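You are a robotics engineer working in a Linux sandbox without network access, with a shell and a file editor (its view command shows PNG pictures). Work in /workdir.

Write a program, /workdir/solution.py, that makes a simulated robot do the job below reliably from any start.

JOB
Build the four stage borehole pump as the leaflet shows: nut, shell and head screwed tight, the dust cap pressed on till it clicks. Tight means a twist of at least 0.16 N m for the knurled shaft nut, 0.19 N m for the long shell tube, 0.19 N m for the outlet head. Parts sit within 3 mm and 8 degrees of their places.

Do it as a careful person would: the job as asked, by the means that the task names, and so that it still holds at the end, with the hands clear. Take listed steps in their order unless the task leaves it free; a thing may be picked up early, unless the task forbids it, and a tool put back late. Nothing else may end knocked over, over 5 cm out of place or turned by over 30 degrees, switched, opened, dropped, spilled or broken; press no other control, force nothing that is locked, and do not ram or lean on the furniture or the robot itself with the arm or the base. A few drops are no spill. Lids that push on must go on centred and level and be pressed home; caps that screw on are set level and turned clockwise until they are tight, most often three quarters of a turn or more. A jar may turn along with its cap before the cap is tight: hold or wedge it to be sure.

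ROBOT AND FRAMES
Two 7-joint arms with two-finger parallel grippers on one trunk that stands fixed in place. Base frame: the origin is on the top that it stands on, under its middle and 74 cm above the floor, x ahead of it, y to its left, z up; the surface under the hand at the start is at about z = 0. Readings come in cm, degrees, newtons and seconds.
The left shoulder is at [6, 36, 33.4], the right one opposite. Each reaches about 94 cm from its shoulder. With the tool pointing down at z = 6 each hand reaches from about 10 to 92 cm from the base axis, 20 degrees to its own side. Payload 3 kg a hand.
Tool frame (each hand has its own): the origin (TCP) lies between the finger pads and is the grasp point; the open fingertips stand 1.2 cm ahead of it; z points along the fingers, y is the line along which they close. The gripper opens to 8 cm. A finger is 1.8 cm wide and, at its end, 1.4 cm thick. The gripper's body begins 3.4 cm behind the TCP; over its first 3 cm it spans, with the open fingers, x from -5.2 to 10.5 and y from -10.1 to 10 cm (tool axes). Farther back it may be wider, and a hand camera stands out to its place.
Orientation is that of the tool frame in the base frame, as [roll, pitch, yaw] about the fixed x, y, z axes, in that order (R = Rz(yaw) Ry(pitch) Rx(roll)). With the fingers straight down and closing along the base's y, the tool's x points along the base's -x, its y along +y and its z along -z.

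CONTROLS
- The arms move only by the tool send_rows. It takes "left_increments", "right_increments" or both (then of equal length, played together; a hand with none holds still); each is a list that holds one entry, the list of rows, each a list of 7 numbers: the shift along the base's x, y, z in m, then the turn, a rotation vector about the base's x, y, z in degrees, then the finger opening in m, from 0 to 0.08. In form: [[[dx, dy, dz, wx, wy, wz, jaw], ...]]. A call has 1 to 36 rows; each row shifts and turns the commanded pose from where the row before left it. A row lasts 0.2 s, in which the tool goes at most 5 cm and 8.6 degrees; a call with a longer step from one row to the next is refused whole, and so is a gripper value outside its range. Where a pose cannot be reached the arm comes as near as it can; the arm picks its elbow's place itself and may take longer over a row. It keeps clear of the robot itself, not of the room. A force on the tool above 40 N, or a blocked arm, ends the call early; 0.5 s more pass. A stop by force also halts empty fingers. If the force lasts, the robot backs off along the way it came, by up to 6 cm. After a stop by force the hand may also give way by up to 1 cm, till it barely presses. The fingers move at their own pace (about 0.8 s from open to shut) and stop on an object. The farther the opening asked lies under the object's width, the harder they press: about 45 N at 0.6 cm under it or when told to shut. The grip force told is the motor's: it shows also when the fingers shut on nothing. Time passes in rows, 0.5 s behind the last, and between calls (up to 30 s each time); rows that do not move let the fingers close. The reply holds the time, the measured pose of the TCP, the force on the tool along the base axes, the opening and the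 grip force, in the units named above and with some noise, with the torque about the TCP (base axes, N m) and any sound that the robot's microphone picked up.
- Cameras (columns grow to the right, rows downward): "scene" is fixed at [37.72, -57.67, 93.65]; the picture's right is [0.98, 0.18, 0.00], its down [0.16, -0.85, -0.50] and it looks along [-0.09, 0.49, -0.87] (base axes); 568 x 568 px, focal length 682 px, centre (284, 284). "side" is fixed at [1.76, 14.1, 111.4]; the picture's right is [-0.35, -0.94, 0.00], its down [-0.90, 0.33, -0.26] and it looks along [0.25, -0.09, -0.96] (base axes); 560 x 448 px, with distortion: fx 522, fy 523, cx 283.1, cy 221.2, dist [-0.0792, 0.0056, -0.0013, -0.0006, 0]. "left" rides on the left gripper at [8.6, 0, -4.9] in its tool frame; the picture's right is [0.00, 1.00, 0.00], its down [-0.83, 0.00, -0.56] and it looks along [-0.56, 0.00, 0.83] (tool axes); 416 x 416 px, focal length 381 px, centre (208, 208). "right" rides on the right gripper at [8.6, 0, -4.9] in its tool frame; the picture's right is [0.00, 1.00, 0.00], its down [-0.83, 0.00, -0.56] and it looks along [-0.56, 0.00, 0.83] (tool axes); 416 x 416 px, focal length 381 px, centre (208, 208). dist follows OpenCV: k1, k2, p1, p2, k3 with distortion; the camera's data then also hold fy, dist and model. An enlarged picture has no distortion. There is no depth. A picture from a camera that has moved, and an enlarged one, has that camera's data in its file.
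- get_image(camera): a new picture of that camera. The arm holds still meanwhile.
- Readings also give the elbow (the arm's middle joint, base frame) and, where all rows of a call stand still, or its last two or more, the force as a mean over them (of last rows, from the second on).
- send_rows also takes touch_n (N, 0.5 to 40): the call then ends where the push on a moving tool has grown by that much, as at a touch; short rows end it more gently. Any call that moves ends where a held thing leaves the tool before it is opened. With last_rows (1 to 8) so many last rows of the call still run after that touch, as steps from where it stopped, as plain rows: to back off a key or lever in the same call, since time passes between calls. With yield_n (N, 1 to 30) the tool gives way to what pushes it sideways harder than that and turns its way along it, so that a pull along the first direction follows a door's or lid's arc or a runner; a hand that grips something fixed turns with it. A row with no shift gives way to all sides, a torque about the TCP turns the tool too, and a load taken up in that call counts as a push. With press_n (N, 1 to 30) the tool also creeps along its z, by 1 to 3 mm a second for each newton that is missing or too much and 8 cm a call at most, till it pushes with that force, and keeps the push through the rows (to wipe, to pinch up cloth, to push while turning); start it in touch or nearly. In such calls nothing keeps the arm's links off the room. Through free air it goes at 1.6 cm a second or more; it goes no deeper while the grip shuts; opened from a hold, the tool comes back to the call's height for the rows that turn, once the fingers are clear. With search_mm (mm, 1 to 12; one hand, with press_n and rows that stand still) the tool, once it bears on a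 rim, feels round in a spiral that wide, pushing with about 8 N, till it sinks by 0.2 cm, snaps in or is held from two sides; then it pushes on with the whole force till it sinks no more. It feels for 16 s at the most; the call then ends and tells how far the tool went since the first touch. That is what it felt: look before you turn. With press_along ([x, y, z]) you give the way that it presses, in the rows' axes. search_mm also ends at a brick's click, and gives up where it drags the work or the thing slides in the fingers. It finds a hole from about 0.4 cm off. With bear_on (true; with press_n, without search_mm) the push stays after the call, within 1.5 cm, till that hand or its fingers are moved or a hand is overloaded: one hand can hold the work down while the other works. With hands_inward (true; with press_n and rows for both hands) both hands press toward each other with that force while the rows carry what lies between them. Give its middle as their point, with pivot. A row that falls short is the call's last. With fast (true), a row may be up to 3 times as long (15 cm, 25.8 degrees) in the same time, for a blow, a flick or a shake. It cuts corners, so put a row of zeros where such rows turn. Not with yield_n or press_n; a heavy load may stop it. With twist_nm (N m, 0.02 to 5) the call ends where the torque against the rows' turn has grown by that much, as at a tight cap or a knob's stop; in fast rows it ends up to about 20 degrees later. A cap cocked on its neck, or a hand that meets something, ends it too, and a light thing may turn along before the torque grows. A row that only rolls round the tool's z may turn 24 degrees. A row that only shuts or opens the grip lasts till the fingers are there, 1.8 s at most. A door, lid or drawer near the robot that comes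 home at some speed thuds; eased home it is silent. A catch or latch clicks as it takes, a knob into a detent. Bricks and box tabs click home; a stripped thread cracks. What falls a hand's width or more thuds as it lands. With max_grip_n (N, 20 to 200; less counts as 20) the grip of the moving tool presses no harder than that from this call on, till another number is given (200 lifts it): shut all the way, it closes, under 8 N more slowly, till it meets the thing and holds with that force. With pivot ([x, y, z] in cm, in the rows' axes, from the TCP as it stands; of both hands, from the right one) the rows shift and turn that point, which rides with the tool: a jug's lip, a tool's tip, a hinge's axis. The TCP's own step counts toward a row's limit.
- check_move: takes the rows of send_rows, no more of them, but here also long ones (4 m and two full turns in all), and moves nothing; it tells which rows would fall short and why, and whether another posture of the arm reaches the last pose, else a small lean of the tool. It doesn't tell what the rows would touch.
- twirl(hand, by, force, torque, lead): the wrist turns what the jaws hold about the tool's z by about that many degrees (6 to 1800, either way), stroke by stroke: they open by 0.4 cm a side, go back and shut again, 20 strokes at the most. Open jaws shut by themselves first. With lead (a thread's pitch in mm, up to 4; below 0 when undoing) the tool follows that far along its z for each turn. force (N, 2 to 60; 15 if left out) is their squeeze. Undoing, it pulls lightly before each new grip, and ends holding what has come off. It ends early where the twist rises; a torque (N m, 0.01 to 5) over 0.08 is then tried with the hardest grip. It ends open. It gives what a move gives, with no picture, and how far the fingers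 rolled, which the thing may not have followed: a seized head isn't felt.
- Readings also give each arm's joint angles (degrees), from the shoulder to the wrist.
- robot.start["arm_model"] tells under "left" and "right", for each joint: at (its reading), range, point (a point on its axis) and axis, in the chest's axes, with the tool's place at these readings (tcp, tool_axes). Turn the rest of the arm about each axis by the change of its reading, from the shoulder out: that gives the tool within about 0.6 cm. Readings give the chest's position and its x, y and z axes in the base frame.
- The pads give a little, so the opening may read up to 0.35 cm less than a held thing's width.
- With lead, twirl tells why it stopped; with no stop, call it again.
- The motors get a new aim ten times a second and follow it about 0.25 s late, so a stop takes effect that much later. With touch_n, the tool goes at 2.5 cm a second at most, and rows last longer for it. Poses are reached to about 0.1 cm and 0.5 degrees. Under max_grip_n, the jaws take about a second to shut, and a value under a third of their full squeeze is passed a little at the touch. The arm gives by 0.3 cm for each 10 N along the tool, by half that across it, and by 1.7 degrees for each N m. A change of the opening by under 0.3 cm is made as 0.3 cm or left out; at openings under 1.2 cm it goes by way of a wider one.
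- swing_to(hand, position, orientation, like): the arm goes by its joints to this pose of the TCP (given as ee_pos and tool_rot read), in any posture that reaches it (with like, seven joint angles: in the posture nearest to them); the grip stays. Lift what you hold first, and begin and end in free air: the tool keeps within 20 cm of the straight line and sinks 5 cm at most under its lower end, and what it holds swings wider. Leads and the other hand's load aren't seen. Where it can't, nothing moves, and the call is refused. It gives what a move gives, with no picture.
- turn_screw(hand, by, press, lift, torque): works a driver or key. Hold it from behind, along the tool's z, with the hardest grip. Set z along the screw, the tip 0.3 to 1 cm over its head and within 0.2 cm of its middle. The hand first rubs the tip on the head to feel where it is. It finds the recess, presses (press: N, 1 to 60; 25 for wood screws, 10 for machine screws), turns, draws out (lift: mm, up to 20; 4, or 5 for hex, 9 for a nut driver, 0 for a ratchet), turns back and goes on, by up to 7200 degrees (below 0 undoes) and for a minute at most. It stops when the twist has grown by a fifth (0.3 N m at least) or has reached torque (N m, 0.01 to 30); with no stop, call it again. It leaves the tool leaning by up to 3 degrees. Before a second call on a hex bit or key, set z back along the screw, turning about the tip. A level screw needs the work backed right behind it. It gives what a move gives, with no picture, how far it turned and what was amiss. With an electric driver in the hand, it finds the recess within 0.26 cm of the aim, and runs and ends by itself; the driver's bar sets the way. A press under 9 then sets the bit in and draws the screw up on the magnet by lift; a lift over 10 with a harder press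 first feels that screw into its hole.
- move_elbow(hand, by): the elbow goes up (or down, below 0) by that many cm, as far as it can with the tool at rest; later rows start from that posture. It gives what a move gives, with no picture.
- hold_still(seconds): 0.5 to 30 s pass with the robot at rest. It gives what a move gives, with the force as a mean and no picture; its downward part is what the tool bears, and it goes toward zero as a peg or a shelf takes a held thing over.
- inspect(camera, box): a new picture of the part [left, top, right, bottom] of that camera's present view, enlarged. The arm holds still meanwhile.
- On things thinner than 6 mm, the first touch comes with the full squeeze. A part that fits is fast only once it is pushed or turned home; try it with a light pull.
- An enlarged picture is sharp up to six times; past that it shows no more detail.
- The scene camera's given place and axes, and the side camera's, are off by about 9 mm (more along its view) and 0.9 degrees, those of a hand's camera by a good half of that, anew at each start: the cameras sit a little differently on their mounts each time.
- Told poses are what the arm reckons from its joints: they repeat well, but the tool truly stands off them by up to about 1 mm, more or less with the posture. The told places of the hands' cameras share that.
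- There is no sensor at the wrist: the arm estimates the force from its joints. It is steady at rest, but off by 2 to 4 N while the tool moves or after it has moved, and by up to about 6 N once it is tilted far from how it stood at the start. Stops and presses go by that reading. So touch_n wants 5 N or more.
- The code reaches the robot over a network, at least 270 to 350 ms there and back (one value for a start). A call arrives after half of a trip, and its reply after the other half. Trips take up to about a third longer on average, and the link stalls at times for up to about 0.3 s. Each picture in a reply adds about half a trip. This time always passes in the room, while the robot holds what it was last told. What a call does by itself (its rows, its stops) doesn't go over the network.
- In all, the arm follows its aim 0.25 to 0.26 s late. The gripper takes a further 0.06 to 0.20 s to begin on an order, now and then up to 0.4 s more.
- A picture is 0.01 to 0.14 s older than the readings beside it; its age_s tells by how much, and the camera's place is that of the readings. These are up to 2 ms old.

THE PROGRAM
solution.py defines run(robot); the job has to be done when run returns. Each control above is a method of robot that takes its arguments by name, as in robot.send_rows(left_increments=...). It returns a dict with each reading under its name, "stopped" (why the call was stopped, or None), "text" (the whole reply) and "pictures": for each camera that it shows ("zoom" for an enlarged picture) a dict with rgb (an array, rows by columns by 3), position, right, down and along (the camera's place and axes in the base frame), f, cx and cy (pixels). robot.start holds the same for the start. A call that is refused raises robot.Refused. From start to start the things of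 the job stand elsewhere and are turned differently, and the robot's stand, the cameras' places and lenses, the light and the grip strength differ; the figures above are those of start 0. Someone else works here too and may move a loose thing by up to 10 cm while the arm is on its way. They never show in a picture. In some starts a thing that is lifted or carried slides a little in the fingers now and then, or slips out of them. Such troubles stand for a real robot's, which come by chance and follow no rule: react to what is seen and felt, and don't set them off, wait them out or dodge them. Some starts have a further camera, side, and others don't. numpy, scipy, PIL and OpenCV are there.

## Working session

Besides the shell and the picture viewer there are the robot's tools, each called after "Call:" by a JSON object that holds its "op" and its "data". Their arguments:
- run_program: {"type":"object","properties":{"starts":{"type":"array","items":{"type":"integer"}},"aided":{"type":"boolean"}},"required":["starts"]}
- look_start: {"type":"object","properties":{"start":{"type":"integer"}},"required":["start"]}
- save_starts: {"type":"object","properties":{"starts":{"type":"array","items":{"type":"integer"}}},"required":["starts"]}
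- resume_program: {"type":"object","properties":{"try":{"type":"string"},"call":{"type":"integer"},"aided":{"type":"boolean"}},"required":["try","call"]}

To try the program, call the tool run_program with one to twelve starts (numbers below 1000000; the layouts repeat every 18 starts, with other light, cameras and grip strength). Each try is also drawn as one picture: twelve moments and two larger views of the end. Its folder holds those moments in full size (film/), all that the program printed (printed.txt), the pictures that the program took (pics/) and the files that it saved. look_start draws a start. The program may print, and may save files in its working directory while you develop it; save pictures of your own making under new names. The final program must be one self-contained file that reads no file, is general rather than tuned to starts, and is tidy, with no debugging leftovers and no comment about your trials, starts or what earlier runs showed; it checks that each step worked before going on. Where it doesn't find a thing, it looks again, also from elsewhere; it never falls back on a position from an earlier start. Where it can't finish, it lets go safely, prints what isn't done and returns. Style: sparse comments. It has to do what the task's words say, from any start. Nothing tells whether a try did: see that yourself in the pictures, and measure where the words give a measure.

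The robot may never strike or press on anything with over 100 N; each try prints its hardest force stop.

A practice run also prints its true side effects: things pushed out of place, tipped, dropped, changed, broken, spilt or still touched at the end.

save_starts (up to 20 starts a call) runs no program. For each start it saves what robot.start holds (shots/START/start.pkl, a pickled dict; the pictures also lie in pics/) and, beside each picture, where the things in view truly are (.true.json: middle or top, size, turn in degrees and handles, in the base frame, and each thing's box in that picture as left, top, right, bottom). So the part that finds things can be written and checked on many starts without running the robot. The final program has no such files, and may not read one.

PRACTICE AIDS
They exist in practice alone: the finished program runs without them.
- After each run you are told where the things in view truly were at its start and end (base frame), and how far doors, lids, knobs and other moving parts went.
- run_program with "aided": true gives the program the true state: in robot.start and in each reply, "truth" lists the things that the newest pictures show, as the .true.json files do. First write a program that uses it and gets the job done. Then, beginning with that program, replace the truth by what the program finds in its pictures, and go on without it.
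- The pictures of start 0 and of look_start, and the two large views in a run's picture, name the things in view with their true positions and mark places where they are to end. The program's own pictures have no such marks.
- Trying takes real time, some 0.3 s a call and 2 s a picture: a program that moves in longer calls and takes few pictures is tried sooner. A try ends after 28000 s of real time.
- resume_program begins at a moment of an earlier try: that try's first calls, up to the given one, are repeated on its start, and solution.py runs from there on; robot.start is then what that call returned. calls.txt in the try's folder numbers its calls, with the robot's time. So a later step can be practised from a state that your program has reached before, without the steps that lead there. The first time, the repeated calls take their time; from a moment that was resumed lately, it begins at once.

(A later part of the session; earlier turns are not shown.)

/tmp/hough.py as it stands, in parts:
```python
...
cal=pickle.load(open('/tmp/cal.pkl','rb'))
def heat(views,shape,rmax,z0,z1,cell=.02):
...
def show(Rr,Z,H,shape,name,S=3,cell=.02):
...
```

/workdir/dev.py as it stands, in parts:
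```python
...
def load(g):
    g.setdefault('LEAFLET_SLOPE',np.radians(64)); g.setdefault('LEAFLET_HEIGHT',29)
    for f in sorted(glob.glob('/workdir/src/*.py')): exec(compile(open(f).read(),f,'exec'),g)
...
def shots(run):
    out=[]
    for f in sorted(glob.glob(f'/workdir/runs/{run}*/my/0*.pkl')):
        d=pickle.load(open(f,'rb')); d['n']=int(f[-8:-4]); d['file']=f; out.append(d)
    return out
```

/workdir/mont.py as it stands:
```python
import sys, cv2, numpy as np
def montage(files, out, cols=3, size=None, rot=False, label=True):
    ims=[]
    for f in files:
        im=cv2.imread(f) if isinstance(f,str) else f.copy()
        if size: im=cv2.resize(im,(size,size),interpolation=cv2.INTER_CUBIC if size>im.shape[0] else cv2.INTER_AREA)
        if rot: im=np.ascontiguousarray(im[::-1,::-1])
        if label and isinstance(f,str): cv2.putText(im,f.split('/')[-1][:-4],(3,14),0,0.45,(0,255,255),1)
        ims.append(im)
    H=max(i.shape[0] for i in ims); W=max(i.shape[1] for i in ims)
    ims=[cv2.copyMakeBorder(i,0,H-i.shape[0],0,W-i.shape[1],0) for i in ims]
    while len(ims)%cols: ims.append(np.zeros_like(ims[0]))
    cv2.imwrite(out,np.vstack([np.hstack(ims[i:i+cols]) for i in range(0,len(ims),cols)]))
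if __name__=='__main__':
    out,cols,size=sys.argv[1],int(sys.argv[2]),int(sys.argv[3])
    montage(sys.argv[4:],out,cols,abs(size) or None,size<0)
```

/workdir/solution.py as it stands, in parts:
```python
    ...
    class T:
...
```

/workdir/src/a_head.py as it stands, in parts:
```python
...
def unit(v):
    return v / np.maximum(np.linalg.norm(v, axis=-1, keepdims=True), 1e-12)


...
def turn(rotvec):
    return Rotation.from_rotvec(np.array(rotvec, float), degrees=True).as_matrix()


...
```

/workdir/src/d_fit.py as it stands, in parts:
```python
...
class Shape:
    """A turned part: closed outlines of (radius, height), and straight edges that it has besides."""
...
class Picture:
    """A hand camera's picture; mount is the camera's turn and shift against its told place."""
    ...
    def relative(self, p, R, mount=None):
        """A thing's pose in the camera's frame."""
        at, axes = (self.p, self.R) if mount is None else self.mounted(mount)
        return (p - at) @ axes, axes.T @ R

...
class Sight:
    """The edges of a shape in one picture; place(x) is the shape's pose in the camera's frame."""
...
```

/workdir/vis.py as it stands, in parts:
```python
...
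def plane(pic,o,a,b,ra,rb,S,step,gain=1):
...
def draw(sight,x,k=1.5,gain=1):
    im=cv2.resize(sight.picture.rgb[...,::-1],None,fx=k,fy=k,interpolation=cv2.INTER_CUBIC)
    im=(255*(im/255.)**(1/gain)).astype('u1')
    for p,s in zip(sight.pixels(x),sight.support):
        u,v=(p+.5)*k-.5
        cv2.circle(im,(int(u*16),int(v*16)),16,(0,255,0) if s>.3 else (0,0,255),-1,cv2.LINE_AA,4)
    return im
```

View /workdir/start0/pics/000_scene.png

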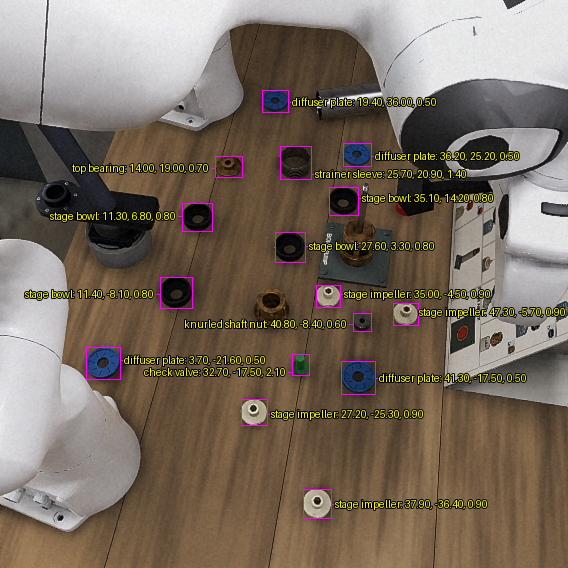

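```bash
cd /workdir; cat /tmp/hough.py; python3 - <<'E'
import dev
for d in dev.shots('005'):
    if not d['tag'].startswith(('left_','right_')): print(d['n'],d['tag'],d['pic']['position'],d['pic']['along'],round(d['pic']['f']))
E
ls v | head -80; cat shots/0/*.true.json | head -60; ls shots/0 shots/0/pics
```

```text
import dev; dev.load(globals())
from vis import *; from mont import montage
import pickle
np.set_printoptions(precision=3,suppress=True,linewidth=170)
cal=pickle.load(open('/tmp/cal.pkl','rb'))
def heat(views,shape,rmax,z0,z1,cell=.02):
    Rr,Z=np.meshgrid(np.arange(cell,rmax,cell),np.arange(z1,z0,-cell))
    out=[]
    for pic,(p,R) in views:
        g=np.stack([cv2.Sobel(pic.tone,cv2.CV_32F,1,0)/4,cv2.Sobel(pic.tone,cv2.CV_32F,0,1)/4],0)
        acc=np.zeros_like(Rr); 
        for a in np.arange(0,360,5):
            P=Rr[...,None]*heading(a)+Z[...,None]*UP
            uv=pic.pixels(p+P@R.T); t=unit(pic.pixels(p+(P+.01*heading(a+90))@R.T)-uv)
            gx=pic.sample(uv,g[0]); gy=pic.sample(uv,g[1])
            n=np.linalg.norm(gx*t[...,1:]-gy*t[...,:1],axis=-1); s=np.linalg.norm(gx*t[...,:1]+gy*t[...,1:],axis=-1)
            n=np.maximum(n-3*s,0); acc+=n/(n+.15)*pic.inside(uv)
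        out.append(acc/72)
    return Rr,Z,np.mean(out,0)
def show(Rr,Z,H,shape,name,S=3,cell=.02):
    im=cv2.applyColorMap((255*np.clip((H/H.max())**1.5,0,1)).astype('u1'),cv2.COLORMAP_INFERNO); im=cv2.resize(im,None,fx=S,fy=S)
    f=lambda r,z:(int((r/cell-.5)*S),int(((Z[0,0]-z)/cell+.5)*S))
    for o in shape.outlines: cv2.polylines(im,[np.array([f(*v) for v in o])],True,(0,255,0),1)
    cv2.putText(im,name,(5,15),0,.6,(255,255,255))
    m=(H==ndimage.maximum_filter(H,5))&(H>.45*H.max())
    pk=sorted(zip(-H[m],Rr[m],Z[m]))[:14]
    print(name,' '.join(f'({r:.2f},{z:.2f}):{-h:.2f}' for h,r,z in sorted(pk,key=lambda v:(-round(v[2],1),v[1]))))
    return im
110 sleeve_85 [27.13 21.8  21.33] [-0.0739 -0.0482 -0.9961] 1190
113 sleeve_50 [38.46 20.91 16.76] [-0.6406 -0.0025 -0.7679] 1190
116 sleeve_22 [47.86 20.83 10.36] [-0.9272  0.0011 -0.3745] 1426
120 bowl_85 [29.26  3.34 20.73] [-0.088  -0.0012 -0.9961] 1190
124 bowl_50 [38.65  9.69 16.11] [-0.5585 -0.3206 -0.7649] 1182
129 bowl_22 [38.63 22.53  9.75] [-0.4631 -0.8043 -0.3723] 1426
134 diff_85 [ 42.94 -17.47  20.44] [-0.0901 -0.005  -0.9959] 1190
137 diff_50 [ 54.04 -17.51  15.77] [-6.434e-01 -2.000e-04 -7.656e-01] 1182
140 diff_22 [ 52.32 -36.79   9.49] [-0.4637  0.8028 -0.3748] 1426
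144 cap_85 [47.42 13.6  20.91] [-0.0765  0.0464 -0.996 ] 1182
147 cap_50 [52.38 25.63 16.28] [-0.322  -0.5592 -0.764 ] 1190
151 cap_22 [23.66 14.51  9.95] [ 0.9275 -0.002  -0.3738] 1426
155 imp_85 [ 28.62 -26.21  20.83] [-0.076   0.044  -0.9962] 1190
158 imp_50 [ 39.95 -25.28  16.24] [-0.6408 -0.0052 -0.7676] 1190
161 imp_22 [ 49.39 -25.33   9.89] [-0.9272  0.0013 -0.3744] 1426
164 valve_85 [ 34.39 -17.53  22.04] [-0.09   -0.0012 -0.996 ] 1190
168 valve_50 [ 45.48 -17.54  17.39] [-6.427e-01 -4.000e-04 -7.661e-01] 1190
171 valve_22 [51.87 -6.43 11.09] [-0.8026 -0.4633 -0.3759] 1426
176 nut_85 [42.42 -8.43 20.53] [-8.720e-02 -9.000e-04 -9.962e-01] 1190
181 nut_50 [53.57 -8.38 15.87] [-0.6457 -0.0014 -0.7636] 1182
185 nut_22 [51.85 10.83  9.59] [-0.4665 -0.8014 -0.3743] 1414
189 head_85 [28.64 -8.97 21.9 ] [-0.0864 -0.0026 -0.9963] 1190
192 head_50 [39.82 -8.97 17.3 ] [-0.6456 -0.0033 -0.7637] 1190
196 head_22 [49.15 -9.05 11.  ] [-0.927   0.0012 -0.3751] 1426
200 bear_85 [15.45 19.89 20.62] [-0.0757 -0.0474 -0.996 ] 1190
204 bear_50 [26.79 18.95 16.01] [-6.428e-01 -5.000e-04 -7.661e-01] 1190
207 bear_22 [36.19 18.98  9.7 ] [-0.9266 -0.0011 -0.3761] 1426
212 tube_0 [30.84 36.53 27.66] [ 0.088  -0.0039 -0.9961] 652
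215 tube_-160 [53.44 43.98 12.91] [-0.8506 -0.3138 -0.422 ] 626
218 tube_180 [51.36 36.48 18.2 ] [-0.7663 -0.0015 -0.6424] 623
a.png
b.png
scenes0.png
scenes1.png
scenes2.png
shots/0:
pics
start.pkl

shots/0/pics:
000_left.json
000_left.png
000_left.true.json
000_right.json
000_right.png
000_right.true.json
000_scene.json
000_scene.png
000_scene.true.json
000_side.json
000_side.png
000_side.true.jsoncat: 'shots/0/*.true.json': No such file or directory
```

```bash
cd /workdir; python3 - <<'E'
import dev,cv2,numpy as np
from mont import montage
S={d['tag']:d for d in dev.shots('005')}
def im(t,g=1.5):
    a=S[t]['pic']['rgb'][...,::-1]; a=(255*(a/255.)**(1/g)).astype('u1').copy(); cv2.putText(a,t,(4,14),0,.5,(0,255,255)); return a
montage([im(f'{n}_{e}',2 if n in('bowl',) else 1.3) for n in ('sleeve','bowl','diff') for e in (85,50,22)],'v/a.png',3)
montage([im(f'{n}_{e}',1.2) for n in ('imp','bear','nut') for e in (85,50,22)],'v/b.png',3)
montage([im(f'{n}_{e}',1.2) for n in ('head','valve','cap') for e in (85,50,22)]+[im(f'tube_{a}',1.2) for a in (0,-160,180)],'v/c.png',3)
E
```

```text
(no output)
```

View /workdir/v/a.png

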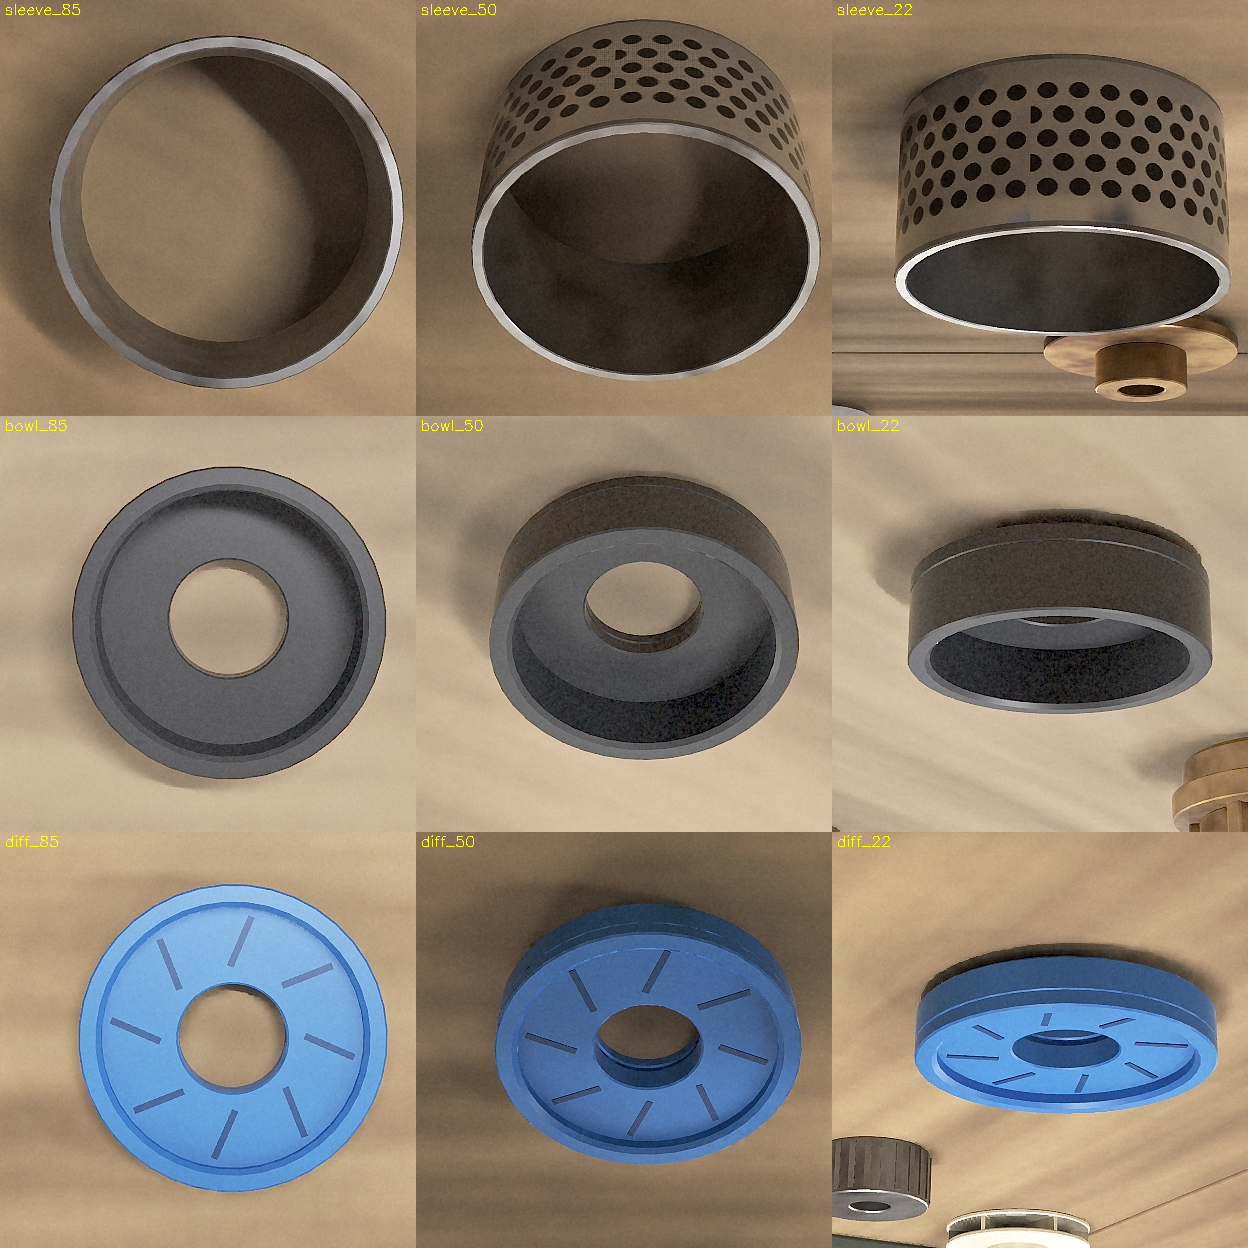

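View /workdir/v/b.png

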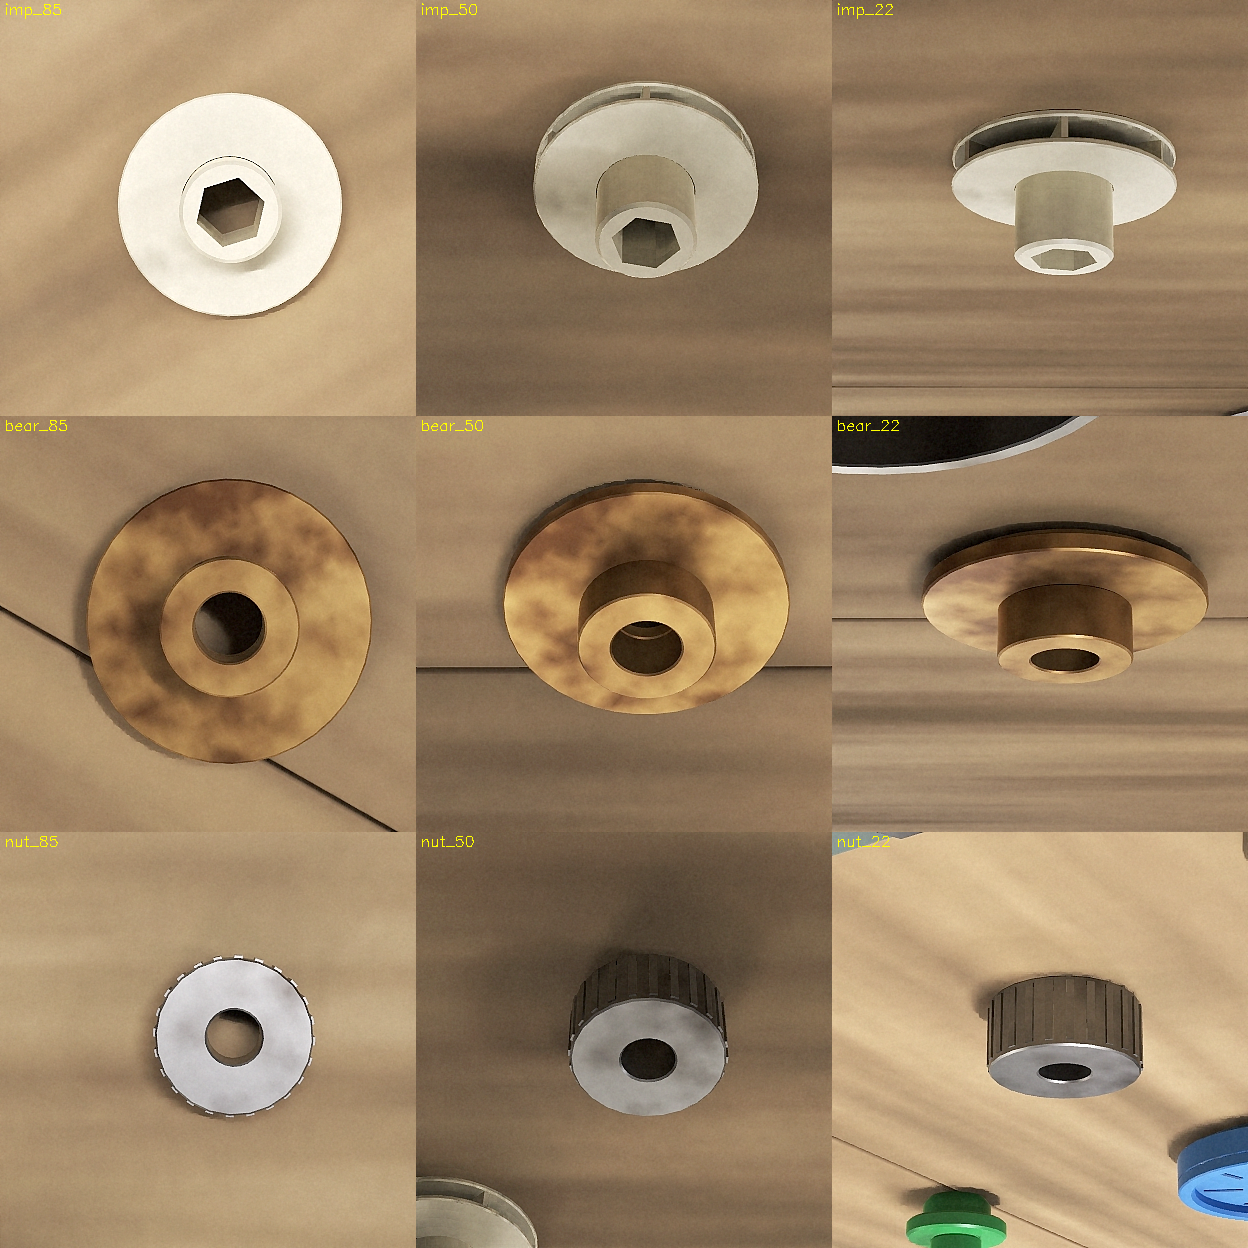

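View /workdir/v/c.png

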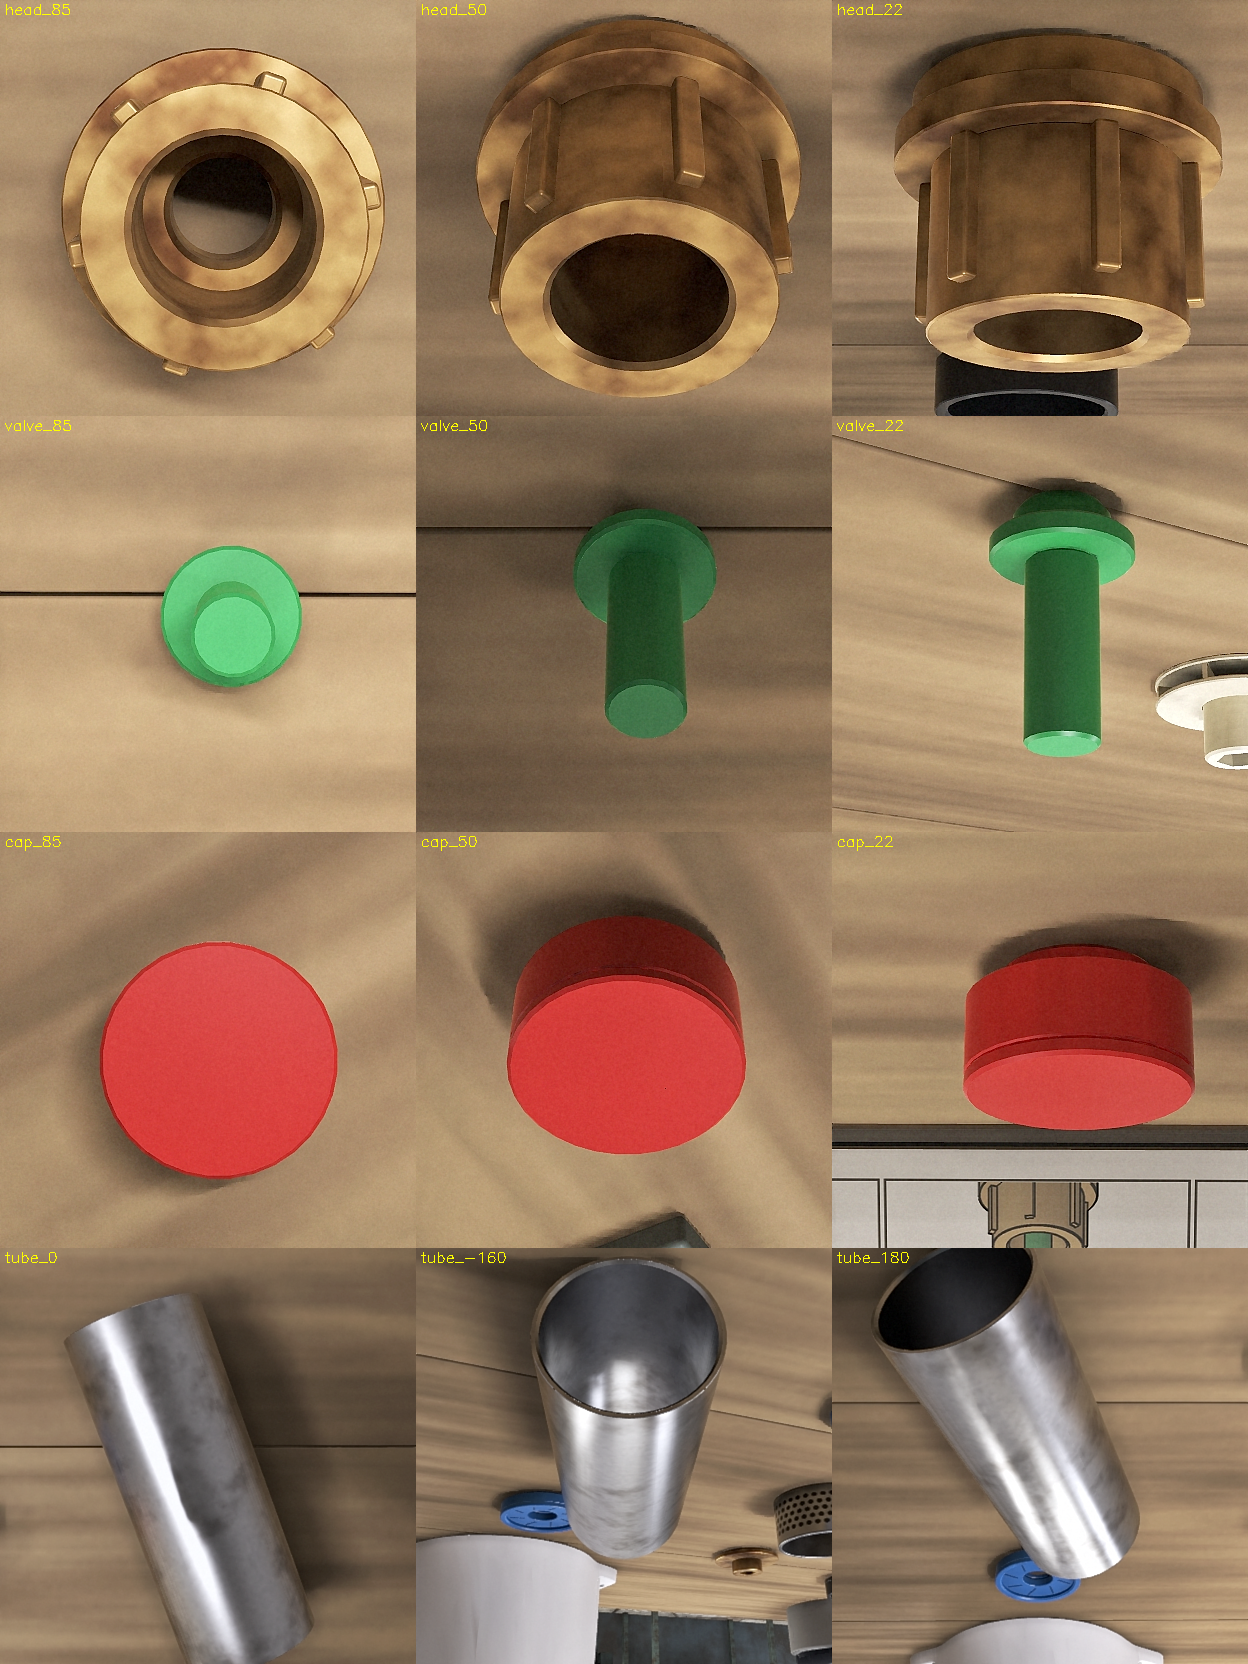

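```bash
cd /workdir; cat > /tmp/t.py <<'E'
exec(open('/tmp/hough.py').read())
print(cal)
S={d['tag']:d for d in dev.shots('005')}
m=np.array(cal['right'][3:])
SH=dict(
sleeve=Shape([(2.5,0),(2.7,0),(2.7,2.8),(2.5,2.8)]),
bowl=Shape([(.97,0),(2.05,0),(2.05,.25),(2.45,.25),(2.45,1.6),(2.1,1.6),(2.1,.5),(.97,.5)]),
diff=Shape([(.87,0),(2.05,0),(2.05,.25),(2.45,.25),(2.45,1),(2.1,1),(2.1,.75),(.87,.75)]),
imp=Shape([(.5,0),(1.8,0),(1.8,.55),(.8,.55),(.8,1.8),(.5,1.8)]),
bear=Shape([(.57,0),(2.05,0),(2.05,.2),(2.35,.2),(2.35,.45),(1.1,.45),(1.1,1.4),(.57,1.4)]),
nut=Shape([(.45,0),(1.25,0),(1.25,1.2),(.45,1.2)]),
head=Shape([(.9,0),(2.45,0),(2.45,.7),(2.7,.7),(2.7,1.3),(2.1,1.3),(2.1,4.3),(1.35,4.3),(1.35,1.4),(.9,1.4)]),
valve=Shape([(0,0),(.8,0),(.8,.6),(1.2,.6),(1.2,.9),(.6,.9),(.6,4.2),(0,4.2)]),
cap=Shape([(0,0),(1.35,0),(1.35,.6),(1.85,.6),(1.85,2.2),(0,2.2)]))
P=dict(sleeve=[25.7,20.9,1.4],bowl=[27.6,3.3,.8],diff=[41.3,-17.5,.5],cap=[46,14.5,1],imp=[27.2,-25.3,.9],valve=[32.7,-17.5,2.1],nut=[40.8,-8.4,.6],head=[27,-9,2],bear=[14,19,.7])
ims=[];ov=[]
res={}
for n,sh in SH.items():
    pics=[Picture(S[f'{n}_{e}']['pic'],m) for e in (85,50,22)]
    sights=[Sight(p,sh,lambda x,p=p:p.relative(x,np.eye(3))) for p in pics]
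    x,s=fit(sights,[*P[n][:2],0],[1,1,.1],(.4,.3,.2,.12,.07,.04,.03))
    print(n,x,s); res[n]=x
    x[2]=0
    Rr,Z,H=heat([(p,p.relative(x,np.eye(3))) for p in pics],sh,3,-.4,4.8)
    ims.append(show(Rr,Z,H,sh,n,2))
    ov+= [draw(s,x,.8) for s in sights]
montage(ims,'v/a.png',5)
pickle.dump(res,open('/tmp/parts.pkl','wb'))
E
python3 - < /tmp/t.py
```

```text
{'left': array([38.486,  3.963,  0.107, -0.181,  0.586,  0.071,  0.247,  0.096, -0.515]), 'right': array([38.406,  3.93 ,  0.091, -0.071, -0.423, -0.115, -0.17 ,  0.045,  0.503])}
sleeve [25.603 20.86  -0.009] 0.7583137745692544
sleeve (2.52,2.78):0.79 (2.68,2.78):0.67
bowl [27.53   3.254 -0.006] 0.7053840534938411
bowl (2.08,1.76):0.34 (2.18,1.74):0.31 (2.10,1.56):0.57 (2.20,1.62):0.46 (2.46,1.60):0.69 (2.20,1.48):0.34 (2.48,1.40):0.33 (1.00,0.48):0.44 (2.12,0.52):0.31 (1.00,-0.02):0.35
diff [ 41.186 -17.613  -0.013] 0.693338496449536
diff (2.20,1.00):0.40 (2.46,0.98):0.66 (2.10,0.94):0.43 (2.20,0.86):0.41 (2.10,0.78):0.46 (2.50,0.76):0.41 (0.88,0.74):0.70 (2.24,0.68):0.35 (0.86,0.26):0.41 (0.86,0.34):0.36 (0.88,0.02):0.38
imp [ 27.158 -25.346   0.073] 0.5261518875617455
imp (0.48,1.96):0.29 (0.76,1.96):0.24 (0.46,1.86):0.34 (0.72,1.88):0.27 (0.84,1.82):0.36 (1.80,1.18):0.22 (1.82,1.02):0.24 (0.80,0.64):0.23 (1.86,0.64):0.50 (1.90,0.36):0.24 (1.92,0.30):0.25 (1.84,0.12):0.35
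bear [13.894 18.912  0.025] 0.761703223783258
bear (0.56,1.40):0.78 (1.08,1.42):0.54 (2.34,0.52):0.55 (2.38,0.24):0.37
nut [40.736 -8.497  0.004] 0.7562207436688504
nut (0.44,1.20):0.75 (1.22,1.20):0.58
head [26.761 -8.93  -0.073] 0.53453690105451
head (1.46,4.22):0.65 (2.08,4.22):0.58 (1.34,4.12):0.69 (1.46,4.08):0.37 (1.48,3.96):0.33 (1.36,3.94):0.33 (2.74,1.36):0.38
valve [ 32.572 -17.56    0.009] 0.6471164687184141
valve (0.56,4.22):0.50 (0.62,4.14):0.41 (1.20,1.28):0.25 (1.22,0.92):0.55 (1.22,0.62):0.36
cap [45.782 14.777 -0.131] 0.6916418489488494
cap (1.82,2.44):0.27 (1.84,2.32):0.27 (1.80,2.10):0.53 (1.86,2.04):0.59 (1.86,1.86):0.35 (1.84,0.50):0.27
```

View /workdir/v/a.png

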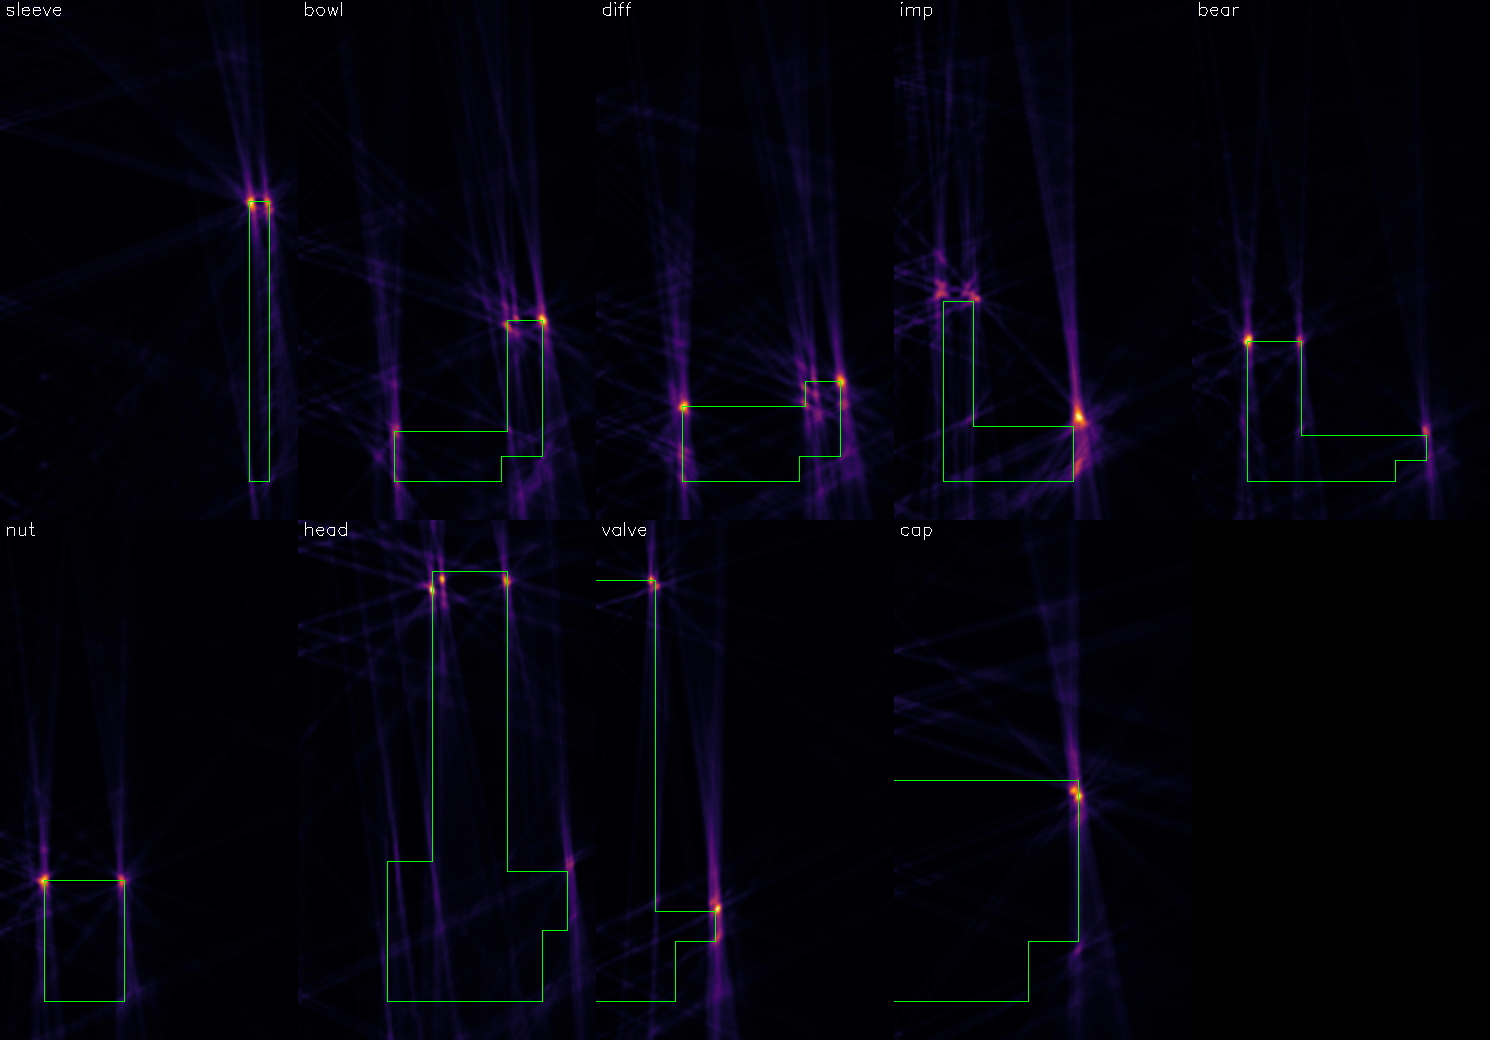

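```bash
cd /workdir; cat > /tmp/t.py <<'E'
exec(open('/tmp/hough.py').read())
S={d['tag']:d for d in dev.shots('005')}
m=np.array(cal['left'][3:])
pics=[Picture(S[f'tube_{a}']['pic'],m) for a in (0,-160,180)]
best=[]
for L in (12.4,12.8,13.2,13.6,14,14.4):
    sh=Shape([(2.52,0),(2.72,0),(2.72,L),(2.52,L)])
    def pose(x):
        R=turn([0,0,x[3]])@turn([0,90,0]); return x[:3]-R[:,2]*L/2,R
    sights=[Sight(p,sh,lambda x,p=p:p.relative(*pose(x))) for p in pics]
    x,s=fit(sights,[32.3,36.8,2.7,18],[2,2,.3,10],(.8,.6,.4,.3,.2,.12,.07,.04,.03))
    print(L,x,s); best.append((s,L,x,pose(x),[draw(q,x,1.2) for q in sights],sh))
s,L,x,(p,R),ims,sh=max(best,key=lambda v:v[0])
Rr,Z,H=heat([(q,q.relative(p,R)) for q in pics],sh,3,-1,1); show(Rr,Z,H,sh,'low')
Rr,Z,H=heat([(q,q.relative(p,R)) for q in pics],sh,3,L-1,L+1); show(Rr,Z,H,sh,'hi')
res=pickle.load(open('/tmp/parts.pkl','rb'))
m=np.array(cal['right'][3:])
for n in ('imp','head','cap'):
    q=Picture(S[n+'_22']['pic'],m); d=dict(position=q.p,right=q.R[:,0],down=q.R[:,1],along=q.R[:,2],f=q.f,cx=q.centre[0]+.5,cy=q.centre[1]+.5,rgb=q.rgb)
    a=unit(np.cross(UP,q.p-res[n]))
    ims.append(plane(d,res[n]*[1,1,0],a,UP,(-3,3),(-1.2,4.8),83,.5,1.5))
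montage(ims,'v/a.png',3)
for s in range(18):
    st=pickle.load(open(f'shots/{s}/start.pkl','rb'))
    o=[]
    for h in HANDS:
        c=st['pictures'][h]; R=Rotation.from_euler('xyz',st[h+'_tool_rot'],degrees=True).as_matrix()
        o+=[R.T@(np.array(c['position'])-st[h+'_ee_pos']),R.T@c['along'],c['f']]
    c=st['pictures']['scene']
    print(s,*[np.round(v,2) for v in o],np.round(c['position']),c['f'],'side' in st['pictures'])
E
python3 - < /tmp/t.py
```

```text
12.4 [34.682 36.519  2.774 19.988] 0.538047137325569
12.8 [34.495 36.451  2.773 19.993] 0.5429429654099949
13.2 [34.31  36.383  2.785 19.998] 0.5641144170025951
13.6 [34.117 36.315  2.762 19.996] 0.5857831339117254
14 [33.929 36.245  2.77  20.004] 0.5452752554912127
14.4 [33.742 36.177  2.772 19.994] 0.5337485214981946
low (2.74,0.14):0.25 (2.32,-0.66):0.14 (2.52,-0.66):0.12
hi (2.62,13.68):0.35 (2.70,13.66):0.34 (2.52,13.54):0.42
0 [ 8.63 -0.03 -4.98] [-0.56 -0.    0.83] 380.6 [ 8.69  0.02 -4.9 ] [-0.56 -0.    0.83] 380.6 [ 38. -58.  94.] 682.3 True
1 [ 8.61 -0.01 -4.96] [-0.56  0.    0.83] 380.6 [ 8.62  0.08 -4.88] [-0.56  0.    0.83] 380.6 [ 27. -72.  94.] 537.9 True
2 [ 8.6   0.03 -4.97] [-0.56 -0.    0.83] 380.6 [ 8.55  0.08 -4.91] [-0.56 -0.    0.83] 380.6 [-9.  0. 88.] 255.6 True
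3 [ 8.62  0.02 -4.94] [-0.56 -0.    0.83] 380.6 [ 8.58  0.1  -4.88] [-0.56  0.    0.83] 380.6 [ 39. -92. 113.] 758.6 True
4 [ 8.61  0.04 -4.9 ] [-0.56 -0.    0.83] 380.6 [ 8.77  0.08 -4.84] [-0.56  0.    0.83] 380.6 [ 43. -78.  84.] 583.9 True
5 [ 8.58  0.01 -4.94] [-0.56 -0.    0.83] 380.6 [ 8.67 -0.13 -4.83] [-0.56  0.    0.83] 380.6 [-27. -35.  93.] 675.1 True
6 [ 8.59  0.01 -4.92] [-0.56 -0.    0.83] 380.6 [ 8.55 -0.05 -4.91] [-0.56  0.    0.83] 380.6 [  39. -125.  143.] 780.3 True
7 [ 8.6  -0.03 -4.95] [-0.56 -0.    0.83] 380.6 [ 8.69 -0.02 -4.92] [-0.56 -0.    0.83] 380.6 [ 40. -94.  88.] 780.3 True
8 [ 8.6   0.03 -4.93] [-0.56  0.    0.83] 380.6 [ 8.66  0.04 -4.9 ] [-0.56  0.    0.83] 380.6 [ 37. -92. 105.] 780.3 True
9 [ 8.63 -0.02 -4.95] [-0.56  0.    0.83] 380.6 [ 8.66  0.04 -4.91] [-0.56 -0.    0.83] 380.6 [ 27. -70.  83.] 701.2 True
10 [ 8.6  -0.02 -4.95] [-0.56 -0.    0.83] 380.6 [ 8.65  0.07 -4.9 ] [-0.56 -0.    0.83] 380.6 [ 51. -72.  74.] 558.5 True
11 [ 8.59 -0.03 -4.92] [-0.56 -0.    0.83] 380.6 [ 8.56 -0.03 -4.86] [-0.56 -0.    0.83] 380.6 [ 34. -80.  76.] 604.1 True
12 [ 8.61 -0.01 -4.92] [-0.56  0.    0.83] 380.6 [ 8.61 -0.1  -4.9 ] [-0.56  0.    0.83] 380.6 [-15. -27.  94.] 541.5 True
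13 [ 8.58  0.01 -4.94] [-0.56  0.    0.83] 380.6 [ 8.6  -0.09 -4.89] [-0.56  0.    0.83] 380.6 [ 23. -81.  78.] 542.4 True
14 [ 8.58  0.02 -4.9 ] [-0.56 -0.    0.83] 380.6 [ 8.66  0.06 -4.89] [-0.56 -0.    0.83] 380.6 [  39. -114.  101.] 780.3 True
15 [ 8.62 -0.03 -4.95] [-0.56  0.    0.83] 380.6 [ 8.68 -0.09 -4.88] [-0.56  0.    0.83] 380.6 [ 23. -73.  84.] 590.1 True
16 [ 8.61  0.01 -4.94] [-0.56 -0.    0.83] 380.6 [ 8.63  0.09 -4.92] [-0.56  0.    0.83] 380.6 [ 50. -53.  70.] 527.2 True
17 [ 8.59 -0.   -4.94] [-0.56  0.    0.83] 380.6 [ 8.68 -0.04 -4.9 ] [-0.56  0.    0.83] 380.6 [ 17. -81.  80.] 644.6 True
```

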